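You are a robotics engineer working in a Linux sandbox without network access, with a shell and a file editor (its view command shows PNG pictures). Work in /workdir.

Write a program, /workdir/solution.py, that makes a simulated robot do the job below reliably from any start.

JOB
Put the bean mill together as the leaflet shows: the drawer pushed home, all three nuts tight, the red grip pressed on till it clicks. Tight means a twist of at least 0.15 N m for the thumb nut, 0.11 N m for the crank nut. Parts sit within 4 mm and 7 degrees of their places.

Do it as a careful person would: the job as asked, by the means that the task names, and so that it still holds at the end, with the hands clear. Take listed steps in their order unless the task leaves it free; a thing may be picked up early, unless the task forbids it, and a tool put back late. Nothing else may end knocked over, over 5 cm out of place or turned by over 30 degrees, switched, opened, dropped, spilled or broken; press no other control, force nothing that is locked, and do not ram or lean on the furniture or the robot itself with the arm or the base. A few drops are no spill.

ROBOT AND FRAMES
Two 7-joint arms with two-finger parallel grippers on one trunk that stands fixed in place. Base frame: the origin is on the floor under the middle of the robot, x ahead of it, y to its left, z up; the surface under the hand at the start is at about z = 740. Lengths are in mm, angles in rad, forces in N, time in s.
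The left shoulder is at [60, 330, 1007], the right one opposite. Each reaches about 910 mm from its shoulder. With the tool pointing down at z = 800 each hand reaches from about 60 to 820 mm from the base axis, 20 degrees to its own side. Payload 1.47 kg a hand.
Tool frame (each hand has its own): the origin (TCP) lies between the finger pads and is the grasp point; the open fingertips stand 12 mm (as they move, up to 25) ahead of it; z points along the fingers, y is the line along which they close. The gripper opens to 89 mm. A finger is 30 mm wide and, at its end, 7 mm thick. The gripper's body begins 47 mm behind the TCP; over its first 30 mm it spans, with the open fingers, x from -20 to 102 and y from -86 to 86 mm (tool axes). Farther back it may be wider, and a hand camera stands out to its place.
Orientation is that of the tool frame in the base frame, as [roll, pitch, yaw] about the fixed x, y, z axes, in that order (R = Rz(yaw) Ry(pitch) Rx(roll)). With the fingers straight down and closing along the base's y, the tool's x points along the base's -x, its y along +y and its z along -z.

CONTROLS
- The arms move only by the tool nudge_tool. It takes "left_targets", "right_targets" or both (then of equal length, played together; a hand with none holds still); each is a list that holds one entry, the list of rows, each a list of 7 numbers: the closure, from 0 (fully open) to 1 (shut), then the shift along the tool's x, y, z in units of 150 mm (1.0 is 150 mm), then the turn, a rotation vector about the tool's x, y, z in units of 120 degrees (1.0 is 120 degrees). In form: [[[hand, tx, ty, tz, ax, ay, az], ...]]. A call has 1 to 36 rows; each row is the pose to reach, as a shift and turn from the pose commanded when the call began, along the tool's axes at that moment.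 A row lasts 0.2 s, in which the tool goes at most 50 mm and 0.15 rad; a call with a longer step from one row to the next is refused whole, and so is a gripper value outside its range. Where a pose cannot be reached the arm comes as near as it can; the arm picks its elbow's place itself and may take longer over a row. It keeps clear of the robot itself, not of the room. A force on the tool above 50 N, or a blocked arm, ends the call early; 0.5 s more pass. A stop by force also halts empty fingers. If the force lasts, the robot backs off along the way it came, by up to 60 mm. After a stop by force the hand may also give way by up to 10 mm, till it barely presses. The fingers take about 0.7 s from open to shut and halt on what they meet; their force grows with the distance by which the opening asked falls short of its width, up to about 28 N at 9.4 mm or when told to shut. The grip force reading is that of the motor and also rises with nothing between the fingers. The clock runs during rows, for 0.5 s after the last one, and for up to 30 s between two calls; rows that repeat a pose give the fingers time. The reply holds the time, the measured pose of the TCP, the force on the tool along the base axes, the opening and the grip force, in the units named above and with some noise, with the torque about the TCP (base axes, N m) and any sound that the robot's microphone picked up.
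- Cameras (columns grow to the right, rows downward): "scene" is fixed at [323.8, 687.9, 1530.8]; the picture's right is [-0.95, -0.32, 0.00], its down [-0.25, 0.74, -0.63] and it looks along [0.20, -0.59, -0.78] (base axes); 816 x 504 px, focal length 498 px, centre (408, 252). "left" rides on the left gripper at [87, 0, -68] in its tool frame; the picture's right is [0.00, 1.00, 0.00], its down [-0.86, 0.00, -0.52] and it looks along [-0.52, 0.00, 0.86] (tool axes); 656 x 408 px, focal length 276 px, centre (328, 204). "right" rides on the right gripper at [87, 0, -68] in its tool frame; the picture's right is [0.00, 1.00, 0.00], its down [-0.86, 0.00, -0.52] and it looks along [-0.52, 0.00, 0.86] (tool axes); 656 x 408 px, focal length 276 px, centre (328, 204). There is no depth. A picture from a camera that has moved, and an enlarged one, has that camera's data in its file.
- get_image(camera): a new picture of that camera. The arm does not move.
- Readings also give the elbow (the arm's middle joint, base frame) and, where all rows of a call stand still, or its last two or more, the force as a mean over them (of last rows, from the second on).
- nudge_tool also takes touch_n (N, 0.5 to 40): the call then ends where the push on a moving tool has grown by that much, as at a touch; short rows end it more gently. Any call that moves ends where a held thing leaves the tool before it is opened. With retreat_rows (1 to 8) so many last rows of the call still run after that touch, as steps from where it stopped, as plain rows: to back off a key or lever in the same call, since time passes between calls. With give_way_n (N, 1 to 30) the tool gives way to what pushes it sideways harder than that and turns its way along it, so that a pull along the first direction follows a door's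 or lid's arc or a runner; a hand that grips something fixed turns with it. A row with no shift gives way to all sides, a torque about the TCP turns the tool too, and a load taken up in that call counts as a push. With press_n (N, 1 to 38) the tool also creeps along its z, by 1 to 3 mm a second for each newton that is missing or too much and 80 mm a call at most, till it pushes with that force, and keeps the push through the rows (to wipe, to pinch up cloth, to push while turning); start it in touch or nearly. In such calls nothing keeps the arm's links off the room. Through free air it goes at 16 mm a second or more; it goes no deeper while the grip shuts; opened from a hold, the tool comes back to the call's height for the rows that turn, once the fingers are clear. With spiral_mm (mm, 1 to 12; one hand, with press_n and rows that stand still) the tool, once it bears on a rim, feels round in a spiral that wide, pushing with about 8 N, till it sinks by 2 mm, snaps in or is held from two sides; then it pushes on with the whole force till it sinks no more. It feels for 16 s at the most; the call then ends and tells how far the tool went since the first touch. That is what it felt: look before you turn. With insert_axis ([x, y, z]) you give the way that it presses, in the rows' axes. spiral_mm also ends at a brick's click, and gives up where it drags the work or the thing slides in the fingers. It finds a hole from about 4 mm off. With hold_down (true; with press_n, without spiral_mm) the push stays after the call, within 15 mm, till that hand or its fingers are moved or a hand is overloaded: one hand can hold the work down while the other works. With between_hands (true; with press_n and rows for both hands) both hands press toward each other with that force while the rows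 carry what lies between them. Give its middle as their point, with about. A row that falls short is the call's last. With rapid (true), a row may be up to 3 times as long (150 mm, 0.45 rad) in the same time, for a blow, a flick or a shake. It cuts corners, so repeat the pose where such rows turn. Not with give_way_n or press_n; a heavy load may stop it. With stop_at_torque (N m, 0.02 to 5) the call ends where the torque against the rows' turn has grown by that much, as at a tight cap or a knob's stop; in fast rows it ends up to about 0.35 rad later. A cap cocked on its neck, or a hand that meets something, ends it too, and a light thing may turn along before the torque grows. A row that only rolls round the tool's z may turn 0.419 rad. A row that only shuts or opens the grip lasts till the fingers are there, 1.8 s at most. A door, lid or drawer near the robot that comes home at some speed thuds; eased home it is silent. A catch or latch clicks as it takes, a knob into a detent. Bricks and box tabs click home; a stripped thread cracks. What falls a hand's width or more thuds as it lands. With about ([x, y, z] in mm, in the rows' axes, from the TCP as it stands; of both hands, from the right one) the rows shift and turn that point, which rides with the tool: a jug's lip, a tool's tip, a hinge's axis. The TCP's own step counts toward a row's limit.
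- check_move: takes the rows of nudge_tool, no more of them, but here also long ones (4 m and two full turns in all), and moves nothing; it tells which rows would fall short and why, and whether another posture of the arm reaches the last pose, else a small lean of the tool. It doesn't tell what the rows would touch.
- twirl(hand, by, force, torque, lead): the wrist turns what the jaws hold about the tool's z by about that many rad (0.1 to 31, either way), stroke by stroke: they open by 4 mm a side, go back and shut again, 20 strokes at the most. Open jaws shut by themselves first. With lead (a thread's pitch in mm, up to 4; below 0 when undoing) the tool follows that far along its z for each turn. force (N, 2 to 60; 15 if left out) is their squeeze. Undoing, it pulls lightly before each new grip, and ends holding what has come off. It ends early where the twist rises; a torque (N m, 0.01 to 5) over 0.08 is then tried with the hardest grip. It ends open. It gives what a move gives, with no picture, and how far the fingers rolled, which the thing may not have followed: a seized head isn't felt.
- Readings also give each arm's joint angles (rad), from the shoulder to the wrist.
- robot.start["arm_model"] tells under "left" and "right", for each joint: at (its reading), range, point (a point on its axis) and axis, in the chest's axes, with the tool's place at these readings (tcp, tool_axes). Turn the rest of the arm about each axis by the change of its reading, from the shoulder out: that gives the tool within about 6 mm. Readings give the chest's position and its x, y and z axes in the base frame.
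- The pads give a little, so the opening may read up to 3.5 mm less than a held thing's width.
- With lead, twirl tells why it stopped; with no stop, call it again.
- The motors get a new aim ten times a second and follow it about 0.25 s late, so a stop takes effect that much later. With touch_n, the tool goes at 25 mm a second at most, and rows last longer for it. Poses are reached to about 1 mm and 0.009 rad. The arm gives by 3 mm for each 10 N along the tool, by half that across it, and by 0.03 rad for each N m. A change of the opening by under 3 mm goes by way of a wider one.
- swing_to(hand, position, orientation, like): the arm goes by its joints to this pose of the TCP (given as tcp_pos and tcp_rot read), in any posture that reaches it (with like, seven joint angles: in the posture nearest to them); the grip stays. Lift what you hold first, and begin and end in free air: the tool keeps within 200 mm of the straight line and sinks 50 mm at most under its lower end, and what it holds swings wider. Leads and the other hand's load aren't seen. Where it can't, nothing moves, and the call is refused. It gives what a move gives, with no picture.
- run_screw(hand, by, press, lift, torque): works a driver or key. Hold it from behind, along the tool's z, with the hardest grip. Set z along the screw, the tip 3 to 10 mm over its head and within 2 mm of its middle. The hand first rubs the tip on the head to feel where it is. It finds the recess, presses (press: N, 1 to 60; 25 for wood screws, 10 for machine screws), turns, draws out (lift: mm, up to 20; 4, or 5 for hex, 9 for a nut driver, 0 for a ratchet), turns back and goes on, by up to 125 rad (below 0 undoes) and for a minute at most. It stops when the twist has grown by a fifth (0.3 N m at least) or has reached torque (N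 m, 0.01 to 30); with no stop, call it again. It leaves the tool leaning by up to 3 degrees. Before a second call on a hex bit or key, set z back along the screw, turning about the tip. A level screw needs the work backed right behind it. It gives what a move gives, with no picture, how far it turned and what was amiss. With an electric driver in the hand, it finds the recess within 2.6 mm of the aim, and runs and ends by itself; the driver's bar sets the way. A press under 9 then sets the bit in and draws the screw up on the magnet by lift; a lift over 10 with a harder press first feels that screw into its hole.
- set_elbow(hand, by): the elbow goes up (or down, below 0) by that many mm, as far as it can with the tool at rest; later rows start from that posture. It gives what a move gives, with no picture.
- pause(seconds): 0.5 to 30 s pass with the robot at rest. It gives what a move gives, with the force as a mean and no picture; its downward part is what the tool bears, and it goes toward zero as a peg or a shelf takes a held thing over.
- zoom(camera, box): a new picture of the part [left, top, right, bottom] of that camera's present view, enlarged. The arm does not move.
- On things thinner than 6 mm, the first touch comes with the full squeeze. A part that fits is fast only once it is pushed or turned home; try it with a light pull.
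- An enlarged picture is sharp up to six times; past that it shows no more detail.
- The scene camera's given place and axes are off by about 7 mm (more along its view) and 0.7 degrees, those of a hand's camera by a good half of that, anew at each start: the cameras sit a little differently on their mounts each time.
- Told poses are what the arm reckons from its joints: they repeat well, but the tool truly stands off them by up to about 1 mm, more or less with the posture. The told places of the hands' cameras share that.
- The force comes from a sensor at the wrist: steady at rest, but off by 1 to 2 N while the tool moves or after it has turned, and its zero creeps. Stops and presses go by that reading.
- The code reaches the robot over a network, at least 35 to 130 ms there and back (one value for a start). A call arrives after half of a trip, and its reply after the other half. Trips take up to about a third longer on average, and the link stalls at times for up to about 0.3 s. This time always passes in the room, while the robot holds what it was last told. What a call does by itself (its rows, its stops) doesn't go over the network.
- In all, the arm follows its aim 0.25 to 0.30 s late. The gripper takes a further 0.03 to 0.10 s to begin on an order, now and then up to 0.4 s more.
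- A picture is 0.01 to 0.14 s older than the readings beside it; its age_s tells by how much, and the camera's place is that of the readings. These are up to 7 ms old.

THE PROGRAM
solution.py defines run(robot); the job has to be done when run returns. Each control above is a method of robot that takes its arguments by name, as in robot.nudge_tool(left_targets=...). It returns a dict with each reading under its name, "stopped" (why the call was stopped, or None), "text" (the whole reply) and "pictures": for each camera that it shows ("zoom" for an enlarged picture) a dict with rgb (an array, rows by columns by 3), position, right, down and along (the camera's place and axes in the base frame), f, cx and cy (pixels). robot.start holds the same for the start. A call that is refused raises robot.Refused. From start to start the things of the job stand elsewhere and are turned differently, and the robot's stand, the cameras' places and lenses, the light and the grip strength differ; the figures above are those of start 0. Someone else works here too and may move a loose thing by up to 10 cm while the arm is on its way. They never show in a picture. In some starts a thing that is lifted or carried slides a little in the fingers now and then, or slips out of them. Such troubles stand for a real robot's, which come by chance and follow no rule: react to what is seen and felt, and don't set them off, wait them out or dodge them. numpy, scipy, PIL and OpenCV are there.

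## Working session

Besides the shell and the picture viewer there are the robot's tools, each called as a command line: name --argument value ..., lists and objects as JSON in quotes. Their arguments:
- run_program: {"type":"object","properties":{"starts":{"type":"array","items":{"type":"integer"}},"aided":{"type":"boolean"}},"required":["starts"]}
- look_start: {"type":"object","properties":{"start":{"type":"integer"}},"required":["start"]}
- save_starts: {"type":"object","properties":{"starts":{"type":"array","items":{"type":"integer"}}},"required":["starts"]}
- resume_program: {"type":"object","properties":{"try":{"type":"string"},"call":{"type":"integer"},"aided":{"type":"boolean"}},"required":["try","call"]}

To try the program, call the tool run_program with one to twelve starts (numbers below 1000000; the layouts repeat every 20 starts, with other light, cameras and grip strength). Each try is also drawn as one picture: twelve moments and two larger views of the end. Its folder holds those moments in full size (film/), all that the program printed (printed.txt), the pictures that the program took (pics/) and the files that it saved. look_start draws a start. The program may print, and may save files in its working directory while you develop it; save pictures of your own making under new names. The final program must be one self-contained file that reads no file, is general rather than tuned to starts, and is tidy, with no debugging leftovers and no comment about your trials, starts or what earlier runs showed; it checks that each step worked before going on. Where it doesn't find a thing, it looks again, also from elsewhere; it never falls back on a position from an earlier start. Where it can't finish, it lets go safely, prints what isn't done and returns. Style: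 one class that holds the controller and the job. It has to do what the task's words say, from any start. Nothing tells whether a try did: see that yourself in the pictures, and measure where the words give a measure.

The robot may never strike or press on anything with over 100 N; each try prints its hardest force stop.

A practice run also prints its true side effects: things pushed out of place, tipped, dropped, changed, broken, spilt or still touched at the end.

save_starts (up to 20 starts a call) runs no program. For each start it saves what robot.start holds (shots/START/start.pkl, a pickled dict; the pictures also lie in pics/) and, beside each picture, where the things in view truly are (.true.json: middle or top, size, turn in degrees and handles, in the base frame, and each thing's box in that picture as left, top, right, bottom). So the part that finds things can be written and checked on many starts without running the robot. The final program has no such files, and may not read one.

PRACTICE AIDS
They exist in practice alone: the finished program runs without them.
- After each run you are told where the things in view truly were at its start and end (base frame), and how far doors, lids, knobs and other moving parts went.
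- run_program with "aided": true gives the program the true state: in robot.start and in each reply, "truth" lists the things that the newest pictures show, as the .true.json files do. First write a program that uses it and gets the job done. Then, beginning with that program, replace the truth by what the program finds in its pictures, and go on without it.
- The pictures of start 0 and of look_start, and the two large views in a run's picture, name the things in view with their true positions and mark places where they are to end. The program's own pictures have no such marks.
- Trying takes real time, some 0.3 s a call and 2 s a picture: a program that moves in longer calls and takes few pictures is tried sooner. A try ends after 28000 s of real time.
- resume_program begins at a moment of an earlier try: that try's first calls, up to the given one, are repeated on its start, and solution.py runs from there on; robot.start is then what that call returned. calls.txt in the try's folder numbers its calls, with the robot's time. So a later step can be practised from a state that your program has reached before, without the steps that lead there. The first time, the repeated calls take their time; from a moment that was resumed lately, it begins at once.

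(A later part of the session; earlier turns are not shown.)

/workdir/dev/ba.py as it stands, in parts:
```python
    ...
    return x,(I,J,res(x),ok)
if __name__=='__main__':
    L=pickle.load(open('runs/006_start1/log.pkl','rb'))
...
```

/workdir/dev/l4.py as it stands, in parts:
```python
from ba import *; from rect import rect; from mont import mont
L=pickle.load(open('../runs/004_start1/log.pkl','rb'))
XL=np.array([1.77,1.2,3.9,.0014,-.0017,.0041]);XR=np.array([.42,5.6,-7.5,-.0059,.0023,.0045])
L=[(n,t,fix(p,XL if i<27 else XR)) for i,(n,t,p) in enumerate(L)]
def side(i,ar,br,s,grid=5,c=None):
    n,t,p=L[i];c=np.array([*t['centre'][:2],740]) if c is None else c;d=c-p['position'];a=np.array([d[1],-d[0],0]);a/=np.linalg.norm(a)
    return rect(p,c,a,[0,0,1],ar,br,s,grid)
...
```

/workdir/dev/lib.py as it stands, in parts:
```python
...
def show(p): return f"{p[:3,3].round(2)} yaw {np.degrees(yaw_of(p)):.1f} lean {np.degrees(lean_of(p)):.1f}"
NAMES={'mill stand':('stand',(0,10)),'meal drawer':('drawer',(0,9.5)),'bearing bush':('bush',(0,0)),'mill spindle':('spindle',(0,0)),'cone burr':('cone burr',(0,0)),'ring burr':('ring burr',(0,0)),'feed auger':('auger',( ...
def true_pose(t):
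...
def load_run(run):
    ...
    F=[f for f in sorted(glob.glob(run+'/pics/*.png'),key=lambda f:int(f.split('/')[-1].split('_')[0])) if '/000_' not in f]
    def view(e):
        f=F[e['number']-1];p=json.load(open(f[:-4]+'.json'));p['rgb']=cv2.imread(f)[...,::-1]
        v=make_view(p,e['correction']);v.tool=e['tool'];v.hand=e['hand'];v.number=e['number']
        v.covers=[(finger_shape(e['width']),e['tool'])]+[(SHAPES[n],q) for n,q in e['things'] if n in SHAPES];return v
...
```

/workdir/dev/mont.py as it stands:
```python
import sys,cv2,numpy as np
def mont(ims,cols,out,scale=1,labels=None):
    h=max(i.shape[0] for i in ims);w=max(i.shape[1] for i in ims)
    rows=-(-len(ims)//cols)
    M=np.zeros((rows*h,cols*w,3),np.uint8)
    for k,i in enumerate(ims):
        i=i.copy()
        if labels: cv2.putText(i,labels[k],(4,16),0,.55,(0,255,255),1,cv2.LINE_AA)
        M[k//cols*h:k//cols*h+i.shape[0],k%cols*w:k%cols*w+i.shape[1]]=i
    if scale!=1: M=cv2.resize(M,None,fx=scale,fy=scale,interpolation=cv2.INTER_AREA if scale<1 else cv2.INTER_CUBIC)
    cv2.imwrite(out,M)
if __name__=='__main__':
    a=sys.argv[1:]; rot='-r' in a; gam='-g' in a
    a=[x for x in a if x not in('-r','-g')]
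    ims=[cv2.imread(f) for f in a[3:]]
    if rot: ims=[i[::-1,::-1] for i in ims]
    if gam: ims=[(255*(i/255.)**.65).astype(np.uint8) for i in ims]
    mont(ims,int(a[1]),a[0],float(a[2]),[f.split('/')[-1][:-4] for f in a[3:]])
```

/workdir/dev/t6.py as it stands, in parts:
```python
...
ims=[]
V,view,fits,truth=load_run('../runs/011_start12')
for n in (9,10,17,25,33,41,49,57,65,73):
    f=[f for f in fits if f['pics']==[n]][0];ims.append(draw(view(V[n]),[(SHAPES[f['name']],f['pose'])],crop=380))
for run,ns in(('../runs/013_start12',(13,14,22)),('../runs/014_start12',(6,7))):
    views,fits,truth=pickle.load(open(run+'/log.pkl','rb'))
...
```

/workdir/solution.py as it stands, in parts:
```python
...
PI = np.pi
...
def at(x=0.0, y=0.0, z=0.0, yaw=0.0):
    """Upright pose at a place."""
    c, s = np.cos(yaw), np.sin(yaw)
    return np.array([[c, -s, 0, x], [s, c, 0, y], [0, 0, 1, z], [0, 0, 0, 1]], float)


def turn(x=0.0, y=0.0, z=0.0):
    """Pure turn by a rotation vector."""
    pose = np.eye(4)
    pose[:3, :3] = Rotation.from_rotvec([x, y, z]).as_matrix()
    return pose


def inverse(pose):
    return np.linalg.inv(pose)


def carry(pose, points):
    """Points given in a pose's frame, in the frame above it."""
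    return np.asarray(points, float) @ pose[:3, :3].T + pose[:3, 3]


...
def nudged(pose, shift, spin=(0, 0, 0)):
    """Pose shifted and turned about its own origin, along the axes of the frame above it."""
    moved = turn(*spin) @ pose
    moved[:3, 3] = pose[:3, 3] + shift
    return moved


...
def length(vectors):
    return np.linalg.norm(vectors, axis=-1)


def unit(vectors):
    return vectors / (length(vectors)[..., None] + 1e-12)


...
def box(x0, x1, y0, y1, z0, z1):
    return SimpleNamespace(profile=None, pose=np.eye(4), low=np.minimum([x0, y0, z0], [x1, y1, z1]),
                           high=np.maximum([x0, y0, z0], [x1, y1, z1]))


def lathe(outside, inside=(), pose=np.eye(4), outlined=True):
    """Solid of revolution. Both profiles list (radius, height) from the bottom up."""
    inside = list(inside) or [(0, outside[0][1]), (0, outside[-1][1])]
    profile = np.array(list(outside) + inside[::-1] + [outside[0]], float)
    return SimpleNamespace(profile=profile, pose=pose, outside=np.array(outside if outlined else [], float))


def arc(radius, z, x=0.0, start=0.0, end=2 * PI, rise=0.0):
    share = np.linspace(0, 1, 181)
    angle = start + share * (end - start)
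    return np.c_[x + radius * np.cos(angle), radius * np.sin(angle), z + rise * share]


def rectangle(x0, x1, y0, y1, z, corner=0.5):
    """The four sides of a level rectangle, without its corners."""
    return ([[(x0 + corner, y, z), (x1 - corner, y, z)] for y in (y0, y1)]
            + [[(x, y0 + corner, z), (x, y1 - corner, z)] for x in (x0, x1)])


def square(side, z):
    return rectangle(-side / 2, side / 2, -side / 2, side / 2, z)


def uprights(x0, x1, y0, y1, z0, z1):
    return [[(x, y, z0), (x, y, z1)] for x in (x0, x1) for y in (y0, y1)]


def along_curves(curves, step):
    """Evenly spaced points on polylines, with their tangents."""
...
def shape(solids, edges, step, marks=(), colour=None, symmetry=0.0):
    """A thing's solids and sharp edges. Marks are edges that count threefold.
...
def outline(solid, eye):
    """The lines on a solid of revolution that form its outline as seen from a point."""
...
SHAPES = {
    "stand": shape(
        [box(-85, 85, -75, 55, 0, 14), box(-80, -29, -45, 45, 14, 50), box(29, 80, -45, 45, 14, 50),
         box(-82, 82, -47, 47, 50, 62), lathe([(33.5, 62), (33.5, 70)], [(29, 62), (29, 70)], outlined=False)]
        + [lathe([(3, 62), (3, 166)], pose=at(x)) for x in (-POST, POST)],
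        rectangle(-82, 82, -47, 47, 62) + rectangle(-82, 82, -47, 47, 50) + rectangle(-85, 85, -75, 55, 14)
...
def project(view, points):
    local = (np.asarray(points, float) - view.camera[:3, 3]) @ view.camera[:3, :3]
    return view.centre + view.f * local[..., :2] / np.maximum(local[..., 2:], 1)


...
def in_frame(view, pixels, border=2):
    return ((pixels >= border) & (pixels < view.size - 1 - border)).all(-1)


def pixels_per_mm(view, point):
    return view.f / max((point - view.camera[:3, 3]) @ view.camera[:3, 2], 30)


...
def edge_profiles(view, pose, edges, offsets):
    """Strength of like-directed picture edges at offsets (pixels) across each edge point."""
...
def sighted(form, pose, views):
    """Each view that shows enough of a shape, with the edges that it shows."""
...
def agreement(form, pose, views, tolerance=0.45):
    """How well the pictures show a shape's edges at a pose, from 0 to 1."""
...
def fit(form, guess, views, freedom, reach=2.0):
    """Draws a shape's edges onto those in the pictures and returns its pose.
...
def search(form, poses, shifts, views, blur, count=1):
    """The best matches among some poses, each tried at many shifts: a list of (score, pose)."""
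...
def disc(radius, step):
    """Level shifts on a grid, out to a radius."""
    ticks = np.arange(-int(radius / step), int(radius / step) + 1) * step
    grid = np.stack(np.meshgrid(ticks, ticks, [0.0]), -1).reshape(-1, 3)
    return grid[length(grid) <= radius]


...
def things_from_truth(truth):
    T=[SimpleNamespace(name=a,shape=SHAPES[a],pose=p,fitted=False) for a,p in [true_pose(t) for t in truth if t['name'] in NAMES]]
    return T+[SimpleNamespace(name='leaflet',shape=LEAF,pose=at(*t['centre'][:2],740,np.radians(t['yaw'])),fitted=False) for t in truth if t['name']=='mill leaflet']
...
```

View /workdir/pics/m.png

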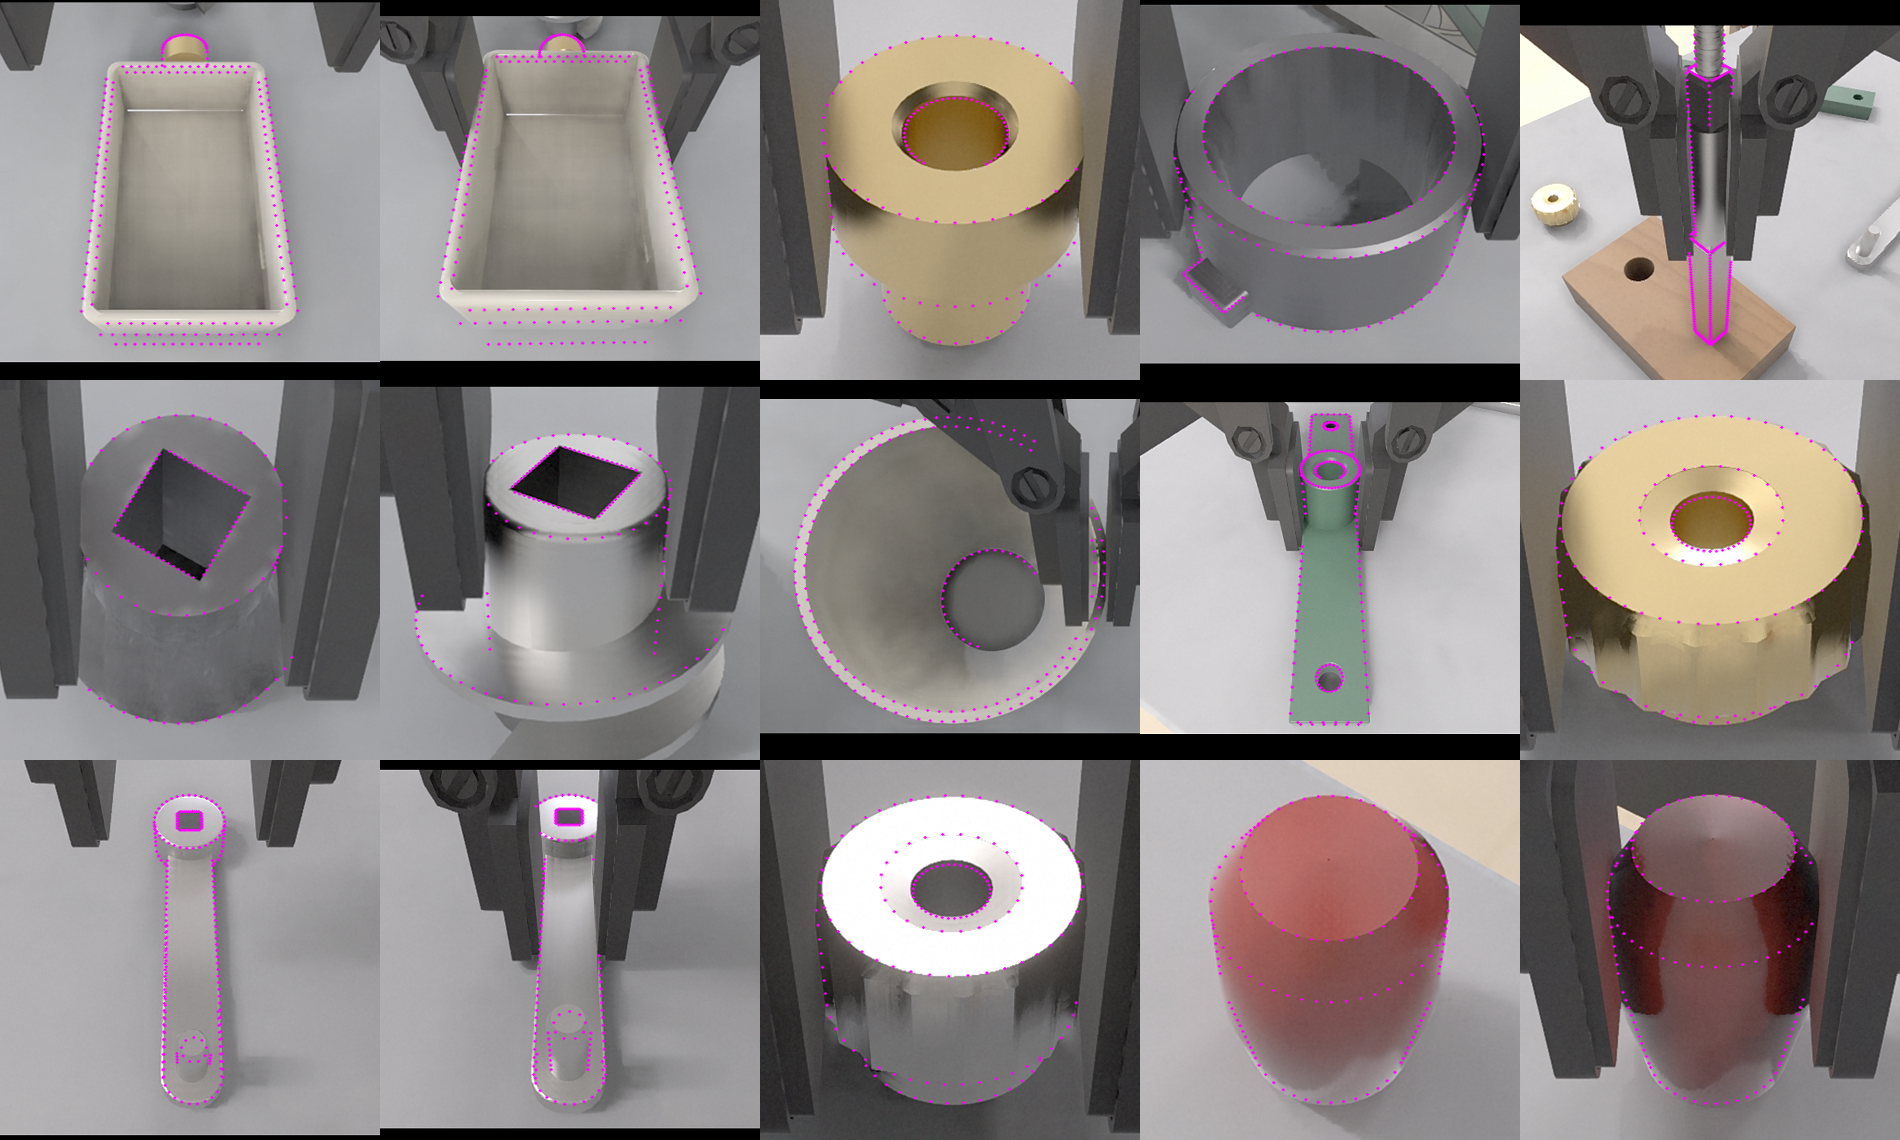

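```bash
cd /workdir/dev && python3 - <<'EOF'
s=open('lib.py').read()
s=s.replace("    def view(e):\n        f=F[e['number']-1]","    import re\n    g=re.search(r'RESUME_N= (\\d+)',open(run+'/solution.py').read())\n    if g: F=F[sum(1 for l in open(run+'/calls.txt').read().split('\\n')[:int(g[1])] if l.endswith(('zoom','get_image'))):]\n    def view(e):\n        f=F[e['number']-1]")
open('lib.py','w').write(s)
EOF
cat > tune.py <<'EOF'
from lib import *
import re
T={
'drawer':'''(lambda w=<28>,l=<43>,t=<2.6>,h=<32>,kz=<19>,kr=<9>,kl=<19>,k0=<9>,e=<31>,b=<1>:(lambda K:shape([box(-w,w,-l,l,0,2.5),box(-w+.3,t-w,-l+.3,l-.3,0,h),box(w-t,w-.3,-l+.3,l-.3,0,h),box(-w+.3,w-.3,-l+.3,t-l,0,h),box(-w+.3,w-.3,l-t,l-.3,0,h),lathe([(4,0),(4,k0),(kr,k0),(kr,kl)],pose=K)],rectangle(-w,w,-l,l,h,4)+rectangle(t-w,w-t,t-l,l-t,h,3)+rectangle(-w,w,-l,l,b,4)+[carry(K,arc(kr,kl)),carry(K,arc(kr,k0))],2.))(at(0,-l,kz)@turn(x=PI/2)))()''',
'bush':'''(lambda R=<11>,r=<7>,z=<11>,c=<1.2>,h=<4.3>,hz=<20>,H=<5.2>:shape([lathe([(6,0),(r,c),(r,z),(R,z),(R,21)],[(h,0),(h,hz),(H,21)])],[arc(R,21),arc(R,z),arc(r,c),arc(h,hz),arc(H,21)],1.))()''',
'ring burr':'''(lambda R=<27.8>,z=<25>,c=<27>,r=<22.4>,w=<6>,l=<33>,h=<7>,b=<0.3>,r0=<20>:shape([lathe([(R,b),(R,z),(c,26)],[(r0,b),(r,26)]),box(-w,w,27,l,0,h),box(-w,w,-l,-27,0,h)],[arc(R,z),arc(c,26),arc(r,26),arc(R,b),arc(r0,b)],2.,[[(-w,28*s,h),(-w,l*s,h),(w,l*s,h),(w,28*s,h)] for s in(-1,1)]))()''',
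'cone burr':'''(lambda R=<16.8>,r=<11>,z=<18>,s=<10.7>,b=<0.2>:shape([lathe([(R,b),(r,z),(r,28)],[(5,b),(5,28)])],[arc(R,b),arc(r,28)],1.5,square(s,28)))()''',
'auger':'''(lambda r=<10.3>,z=<31.7>,R=<19>,z1=<22>,d=<13>,s=<10.7>:shape([lathe([(r,0),(r,z)],[(5,0),(5,z)]),lathe([(18,1),(18,8)],outlined=False)],[arc(r,z),arc(R,z1,0,PI,-PI,-d)],1.5,square(s,32)))()''',
'hopper':'''(lambda R=<47>,r=<44>,n=<32>,i=<22>,iz=<7>,z=<46>:shape([lathe([(n,0),(n,12),(R,z),(R,58)],[(28.5,0),(28.5,iz-1),(i,iz-1),(i,iz+2),(r,47),(r,58)])],[arc(R,58),arc(r,58),arc(n,0),arc(i,iz)],3))()''',
'bridge':'''(lambda l=<80>,w=<11>,h=<9>,R=<10.5>,r=<5.3>,z=<29>,p=<3.9>,P=<68>:shape([box(-l,l,-w,w,0,h),lathe([(R,h),(R,30)],[(r,h),(r,z),(6.3,30.1)])],rectangle(-l,l,-w,w,h)+rectangle(-l,l,-w,w,0),3,[arc(R,30),arc(r,z),arc(p,h,-P),arc(p,h,P)]))()''',
'thumb nut':'''(lambda R=<12.7>,r=<12.2>,n=<9>,z=<5>,c=<5.8>,h=<3.2>,hz=<14>:shape([lathe([(n,0),(n,z),(R,z),(R,14),(r,15)],[(h,0),(h,hz),(c,15)])],[arc(r,15),arc(R,z),arc(n,0),arc(c,15),arc(h,hz)],1.))()''',
'crank nut':'''(lambda R=<11.2>,r=<10.7>,n=<9>,z=<5>,c=<5.8>,h=<3.2>,hz=<16>:shape([lathe([(n,0),(n,z),(R,z),(R,16),(r,17)],[(h,0),(h,hz),(c,17)])],[arc(r,17),arc(R,z),arc(n,0),arc(c,17),arc(h,hz)],1.))()''',
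'crank':'''(lambda R=<11>,H=<12>,s=<7.6>,w=<7>,W=<7.5>,h=<6>,A=<78>,p=<3.8>,t=<3.3>,T=<24>:shape([lathe([(R,0),(R,H)],[(3.5,0),(3.5,H)]),box(9,82,-6.5,6.5,0,h),lathe([(p,h),(p,T-1),(t,T)],pose=at(A))],[arc(R,H),arc(R,0),arc(W,h,A,-PI/2,PI/2),arc(t,T,A)]+[[(10,w*k,z),(A,W*k,z)] for k in(-1,1) for z in(0,h)],1.5,square(s,H)))()''',
'grip':'''(lambda a=<9.5>,b=<12.2>,c=<12.4>,d=<9>,e=<11.5>:shape([lathe([(a,0),(b,14),(c,24),(e,30),(d,34)])],[arc(d,34),arc(a,0)],1.))()''',
'spindle':'''(lambda a=<5>,z0=<20>,z1=<81>,r=<4.8>,z2=<121.5>,b=<3.5>,z3=<131.5>,m=<2.9>,t=<2>:shape([lathe([(4,0),(4,z0)]),box(-a,a,-a,a,z0,z1),lathe([(r,z1),(r,z2)]),box(-b,b,-b,b,z2,z3),lathe([(m,z3),(m,146),(t,147)])],uprights(-a,a,-a,a,z0,z1)+uprights(-b,b,-b,b,z2,z3)+[arc(r,z2)],1.5,square(2*a,z1)+square(2*a,z0)+square(2*b,z3)+[arc(t,147)]))()''',
'stand':'''(lambda X=<85>,Y0=<75>,Y1=<55>,h=<14>,x=<82>,y=<47>,z0=<50>,z=<62>,R=<33.5>,r=<29>,zr=<70>,a=<20>,b=<11.5>,c=<7.5>,zc=<62>,P=<68>,p=<3>:shape([box(-X,X,-Y0,Y1,0,h),box(-80,-29,-45,45,h,z0),box(29,80,-45,45,h,z0),box(-x,x,-y,y,z0,min(z,zc)),lathe([(R,z),(R,zr)],[(r,z),(r,zr)],outlined=False)]+[lathe([(p,z),(p,166)],pose=at(k)) for k in(-P,P)],rectangle(-x,x,-y,y,z)+rectangle(-x,x,-y,y,z0)+rectangle(-X,X,-Y0,Y1,h)+rectangle(-X,X,-Y0,Y1,0)+[arc(a,z),arc(b,zc)]+[arc(q,zr,0,k-1.25,k+1.25) for q in(r,R) for k in(0,PI)],4.,[arc(c,zc)]))()''',
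'block':'''(lambda a=<26>,b=<74>,w=<30>,h=<24>,r=<7.5>:shape([box(-a,b,-w,w,0,h)],rectangle(-a,b,-w,w,h)+rectangle(-a,b,-w,w,0)+uprights(-a,b,-w,w,0,h),4.,[arc(r,h,50)]))()''',
}
def data(name):
    out=[]
    for run in ('011_start12','013_start12','014_start12'):
        V,view,fits,_=load_run('../runs/'+run)
        for f in [f for f in fits if f['name']==name and f['ok']][:7]: out.append([[view(V[n]) for n in f['pics']],f['pose'],(2,2,.5,.005,.005,.03)])
    for run in sorted(glob.glob('../runs/015*')):
        V,view,fits,truth=load_run(run);th=things_from_truth(truth)
        for t in [t for t in th if t.name==name][:1]:
            vs=[view(e) for e in V.values() if not np.allclose(e['correction'],np.eye(4))]
            vs=[v for v in vs if in_frame(v,project(v,carry(t.pose,t.shape.cloud))).mean()>.95][-1:]
            for v in vs:
                v.covers=[(o.shape,o.pose) for o in th if o is not t and o.name!='leaflet']
                out.append([[v],search(t.shape,[t.pose],disc(5,.5),[v],.7)[0][1],(3,3,0,0,0,.03)])
    for o in out:
        for v in o[0]: v.covers=[c for c in v.covers if c[0] is not SHAPES[name]]
    return out
def tune(src,D,rounds=(1.,.6,.4,.3,.25)):
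    names=re.findall(r'(\w+)=<',src);p0=np.array([float(x) for x in re.findall(r'<([\d.]+)>',src)]);p=p0.copy()
    def build(p):
        it=iter(p);return eval(re.sub(r'<[\d.]+>',lambda m:repr(float(next(it))),src))
    for width in rounds:
        f=build(p);fs=[build(p+.05*e) for e in np.eye(len(p))];H=np.eye(len(p))*2;g=(p0-p)*2;A=[]
        for o in D:
            o[1]=pose=fit(f,o[1],o[0],o[2],max(width,.5));A.append(agreement(f,pose,o[0],.2));J=[];R=[];W=[]
            for v,ed in sighted(f,pose,o[0]):
                sc=pixels_per_mm(v,carry(pose,f.middle));sp=max(width*sc,1.0);off=np.linspace(-2.5*sp,2.5*sp,int(8*sp)|1)
                st,px,nm=edge_profiles(v,pose,ed,off);od=st**2*np.exp(-.5*(off/sp)**2);miss=od@off/(od.sum(1)+1e-9)/sc;cols=[]
                for q in fs:
                    eye=carry(inverse(pose),v.camera[:3,3]);P=np.vstack([q.points,along_curves([l for s in q.solids if s.profile is not None for l in outline(s,eye)],q.step)[0]]);Tg=np.vstack([q.tangents,along_curves([l for s in q.solids if s.profile is not None for l in outline(s,eye)],q.step)[1]])
                    k=cKDTree(np.c_[P,3*Tg]).query(np.c_[ed[0],3*ed[1]])[1];d=P[k]-ed[0];tg=unit(Tg[k]+ed[1]);d-=tg*(d*tg).sum(1)[:,None];d[length(d)>.12]=0
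                    cols.append(((project(v,carry(pose,ed[0]+d))-px)*nm).sum(1)/.05/sc)
                for s in np.diag(o[2])*.01: cols.append(((project(v,carry(nudged(pose,s[:3],s[3:]),ed[0]))-px)*nm).sum(1)/.01/sc)
                J.append(np.stack(cols,1));R.append(miss);W.append(od.max(1)/(sp/sc+.1)**2)
            if not J: continue
            J,R,W=np.vstack(J),np.concatenate(R),np.concatenate(W);n=len(p);M=(J.T*W)@J;b=(J.T*W)@R;M[n:,n:]+=np.eye(6)*5
            K=M[:n,n:]@np.linalg.inv(M[n:,n:]);H+=M[:n,:n]-K@M[n:,:n];g+=b[:n]-K@b[n:]
        p=p+np.clip(1.3*np.linalg.solve(H,g),-1,1)
        if width==rounds[0]: a0=np.mean(A)
    return f'{a0:.2f}->{np.mean(A):.2f} '+' '.join(f'{n}={a:g}>{b:.2f}' for n,a,b in zip(names,p0,p))
if __name__=='__main__':
    for name in list(T)[int(sys.argv[1])::2]: print(name,tune(T[name],data(name),(1.5,1.,1.,.6,.6,.4,.3,.25)),flush=True)
EOF
export OMP_NUM_THREADS=1 OPENBLAS_NUM_THREADS=1; time (python3 tune.py 0 & python3 tune.py 1; wait)
```

```text
bush 0.58->0.59 R=11>10.92 r=7>6.88 z=11>12.24 c=1.2>1.12 h=4.3>4.40 hz=20>20.16 H=5.2>4.55
drawer 0.44->0.56 w=28>26.23 l=43>41.32 t=2.6>0.04 h=32>34.46 kz=19>18.44 kr=9>8.76 kl=19>18.91 k0=9>9.72 e=31>31.00 b=1>-1.39
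cone burr 0.53->0.54 R=16.8>16.59 r=11>10.99 z=18>18.53 s=10.7>10.44 b=0.2>0.57
ring burr 0.49->0.51 R=27.8>27.87 z=25>25.04 c=27>28.11 r=22.4>22.35 w=6>5.88 l=33>32.88 h=7>7.52 b=0.3>1.01 r0=20>19.06
hopper 0.59->0.60 R=47>47.02 r=44>43.77 n=32>31.92 i=22>22.65 iz=7>6.35 z=46>46.06
auger 0.53->0.55 r=10.3>10.38 z=31.7>31.64 R=19>19.13 z1=22>20.45 d=13>11.56 s=10.7>10.52
bridge 0.54->0.56 l=80>79.84 w=11>10.87 h=9>9.89 R=10.5>10.78 r=5.3>5.37 z=29>29.17 p=3.9>3.60 P=68>68.15Traceback (most recent call last):
  File "/workdir/dev/tune.py", line 59, in <module>
    for name in list(T)[int(sys.argv[1])::2]: print(name,tune(T[name],data(name),(1.5,1.,1.,.6,.6,.4,.3,.25)),flush=True)
                                                                      ~~~~^^^^^^
  File "/workdir/dev/tune.py", line 23, in data
    for f in [f for f in fits if f['name']==name and f['ok']][:7]: out.append([[view(V[n]) for n in f['pics']],f['pose'],(2,2,.5,.005,.005,.03)])
                                                                                ~~~~^^^^^^
  File "/workdir/dev/lib.py", line 43, in view
    f=F[e['number']-1];p=json.load(open(f[:-4]+'.json'));p['rgb']=cv2.imread(f)[...,::-1]
      ~^^^^^^^^^^^^^^^
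IndexError: list index out of range
Traceback (most recent call last):
  File "/workdir/dev/tune.py", line 59, in <module>
    for name in list(T)[int(sys.argv[1])::2]: print(name,tune(T[name],data(name),(1.5,1.,1.,.6,.6,.4,.3,.25)),flush=True)
                                                                      ~~~~^^^^^^
  File "/workdir/dev/tune.py", line 23, in data
    for f in [f for f in fits if f['name']==name and f['ok']][:7]: out.append([[view(V[n]) for n in f['pics']],f['pose'],(2,2,.5,.005,.005,.03)])
                                                                                ~~~~^^^^^^
  File "/workdir/dev/lib.py", line 43, in view
    f=F[e['number']-1];p=json.load(open(f[:-4]+'.json'));p['rgb']=cv2.imread(f)[...,::-1]
      ~^^^^^^^^^^^^^^^
IndexError: list index out of range

real	0m25.355s
user	0m41.700s
sys	0m0.909s
```

```bash
cd /workdir && cat build.sh resume.sh && ls -la . src dev runs && wc -l src/*.py dev/*.py
```

```text
#!/bin/bash
# build.sh [dev file]: without argument the final program
cd /workdir
if [ -z "$1" ]; then cat src/[a-z]_*.py > solution.py; else cat src/[a-y]_*.py dev/devtail.py "$@" > solution.py; fi
python3 -m py_compile solution.py && wc -l solution.py; date
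#!/bin/bash
# resume.sh run call devfile...
cd /workdir
python3 - "$1" "$2" > /tmp/resume.py <<'E'
import sys,zlib,base64
print('RESUME=',repr(base64.b64encode(zlib.compress(open(f'runs/{sys.argv[1]}/state{sys.argv[2]}.pkl','rb').read())).decode()));print('RESUME_N=',sys.argv[2])
E
shift 2; ./build.sh /tmp/resume.py "$@"
.:
total 96
drwxr-xr-x  9 agent agent  4096 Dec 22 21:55 .
drwxr-xr-x 22 root  root   4096 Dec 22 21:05 ..
drwxr-xr-x  2 agent agent  4096 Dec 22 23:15 __pycache__
-rwxr-xr-x  1 agent agent   260 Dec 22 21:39 build.sh
drwxr-xr-x  2 agent agent  4096 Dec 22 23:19 dev
drwxr-xr-x  2 agent agent  4096 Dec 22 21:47 pics
-rwxr-xr-x  1 agent agent   323 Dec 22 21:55 resume.sh
drwxr-xr-x 28 agent agent  4096 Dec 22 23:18 runs
drwxr-xr-x 22 agent agent  4096 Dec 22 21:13 shots
-rw-r--r--  1 agent agent 48080 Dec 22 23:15 solution.py
drwxr-xr-x  2 agent agent  4096 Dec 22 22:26 src
drwxr-xr-x  3 agent agent  4096 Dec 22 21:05 start0

dev:
total 96
drwxr-xr-x 2 agent agent 4096 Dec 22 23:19 .
drwxr-xr-x 9 agent agent 4096 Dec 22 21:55 ..
-rw-r--r-- 1 agent agent 2690 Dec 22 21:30 ba.py
-rw-r--r-- 1 agent agent 1881 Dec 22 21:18 base.py
-rw-r--r-- 1 agent agent 2093 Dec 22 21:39 collect.py
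-rw-r--r-- 1 agent agent 4935 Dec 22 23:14 devtail.py
-rw-r--r-- 1 agent agent  680 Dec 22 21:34 l4.py
-rw-r--r-- 1 agent agent 3151 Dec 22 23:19 lib.py
-rw-r--r-- 1 agent agent 4341 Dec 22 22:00 m1.py
-rw-r--r-- 1 agent agent 1376 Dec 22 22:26 m2.py
-rw-r--r-- 1 agent agent 2333 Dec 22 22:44 m3.py
-rw-r--r-- 1 agent agent  653 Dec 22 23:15 m4.py
-rw-r--r-- 1 agent agent  903 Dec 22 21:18 mont.py
-rw-r--r-- 1 agent agent 1278 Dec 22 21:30 rect.py
-rw-r--r-- 1 agent agent  771 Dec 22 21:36 t1.py
-rw-r--r-- 1 agent agent 1000 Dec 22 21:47 t2.py
-rw-r--r-- 1 agent agent 1916 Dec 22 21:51 t3.py
-rw-r--r-- 1 agent agent 1938 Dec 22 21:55 t4.py
-rw-r--r-- 1 agent agent 1068 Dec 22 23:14 t5.py
-rw-r--r-- 1 agent agent  946 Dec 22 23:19 t6.py
-rw-r--r-- 1 agent agent 6970 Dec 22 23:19 tune.py

runs:
total 112
drwxr-xr-x 28 agent agent 4096 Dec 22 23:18 .
drwxr-xr-x  9 agent agent 4096 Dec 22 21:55 ..
drwxr-xr-x  3 agent agent 4096 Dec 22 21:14 002_start1
drwxr-xr-x  4 agent agent 4096 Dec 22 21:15 003_start1
drwxr-xr-x  4 agent agent 4096 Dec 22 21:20 004_start1
drwxr-xr-x  4 agent agent 4096 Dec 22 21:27 005_start1
drwxr-xr-x  4 agent agent 4096 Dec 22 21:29 006_start1
drwxr-xr-x  4 agent agent 4096 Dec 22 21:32 007_start1
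drwxr-xr-x  4 agent agent 4096 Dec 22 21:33 008_start1
drwxr-xr-x  4 agent agent 4096 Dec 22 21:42 009_start1
drwxr-xr-x  4 agent agent 4096 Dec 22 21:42 009_start2
drwxr-xr-x  4 agent agent 4096 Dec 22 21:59 010_start12
drwxr-xr-x  4 agent agent 4096 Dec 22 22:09 011_start12
drwxr-xr-x  4 agent agent 4096 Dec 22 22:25 012_start12
drwxr-xr-x  4 agent agent 4096 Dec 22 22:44 013_start12
drwxr-xr-x  4 agent agent 4096 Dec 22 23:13 014_start12
drwxr-xr-x  4 agent agent 4096 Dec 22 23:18 015_start20
drwxr-xr-x  4 agent agent 4096 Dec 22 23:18 015_start22
drwxr-xr-x  4 agent agent 4096 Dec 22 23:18 015_start24
drwxr-xr-x  4 agent agent 4096 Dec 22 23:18 015_start25
drwxr-xr-x  4 agent agent 4096 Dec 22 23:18 015_start26
drwxr-xr-x  4 agent agent 4096 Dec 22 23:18 015_start27
drwxr-xr-x  4 agent agent 4096 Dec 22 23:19 015_start28
drwxr-xr-x  4 agent agent 4096 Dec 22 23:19 015_start29
drwxr-xr-x  4 agent agent 4096 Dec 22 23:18 015_start34
drwxr-xr-x  4 agent agent 4096 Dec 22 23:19 015_start36
drwxr-xr-x  4 agent agent 4096 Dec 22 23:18 015_start38
drwxr-xr-x  4 agent agent 4096 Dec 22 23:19 015_start39

src:
total 64
drwxr-xr-x 2 agent agent 4096 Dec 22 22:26 .
drwxr-xr-x 9 agent agent 4096 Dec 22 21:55 ..
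-rw-r--r-- 1 agent agent 8752 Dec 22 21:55 a_geom.py
-rw-r--r-- 1 agent agent 8649 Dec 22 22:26 b_parts.py
-rw-r--r-- 1 agent agent 7546 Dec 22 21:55 c_vision.py
-rw-r--r-- 1 agent agent 2701 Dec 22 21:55 d_arm.py
-rw-r--r-- 1 agent agent 9581 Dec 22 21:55 e_ctl.py
-rw-r--r-- 1 agent agent 5263 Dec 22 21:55 g_handle.py
  218 src/a_geom.py
  169 src/b_parts.py
  151 src/c_vision.py
   47 src/d_arm.py
  193 src/e_ctl.py
  101 src/g_handle.py
   49 dev/ba.py
   37 dev/base.py
   38 dev/collect.py
   68 dev/devtail.py
   10 dev/l4.py
   46 dev/lib.py
   83 dev/m1.py
   25 dev/m2.py
   37 dev/m3.py
   13 dev/m4.py
   18 dev/mont.py
   21 dev/rect.py
   15 dev/t1.py
   17 dev/t2.py
   35 dev/t3.py
   31 dev/t4.py
   17 dev/t5.py
   15 dev/t6.py
   59 dev/tune.py
 1513 total
```

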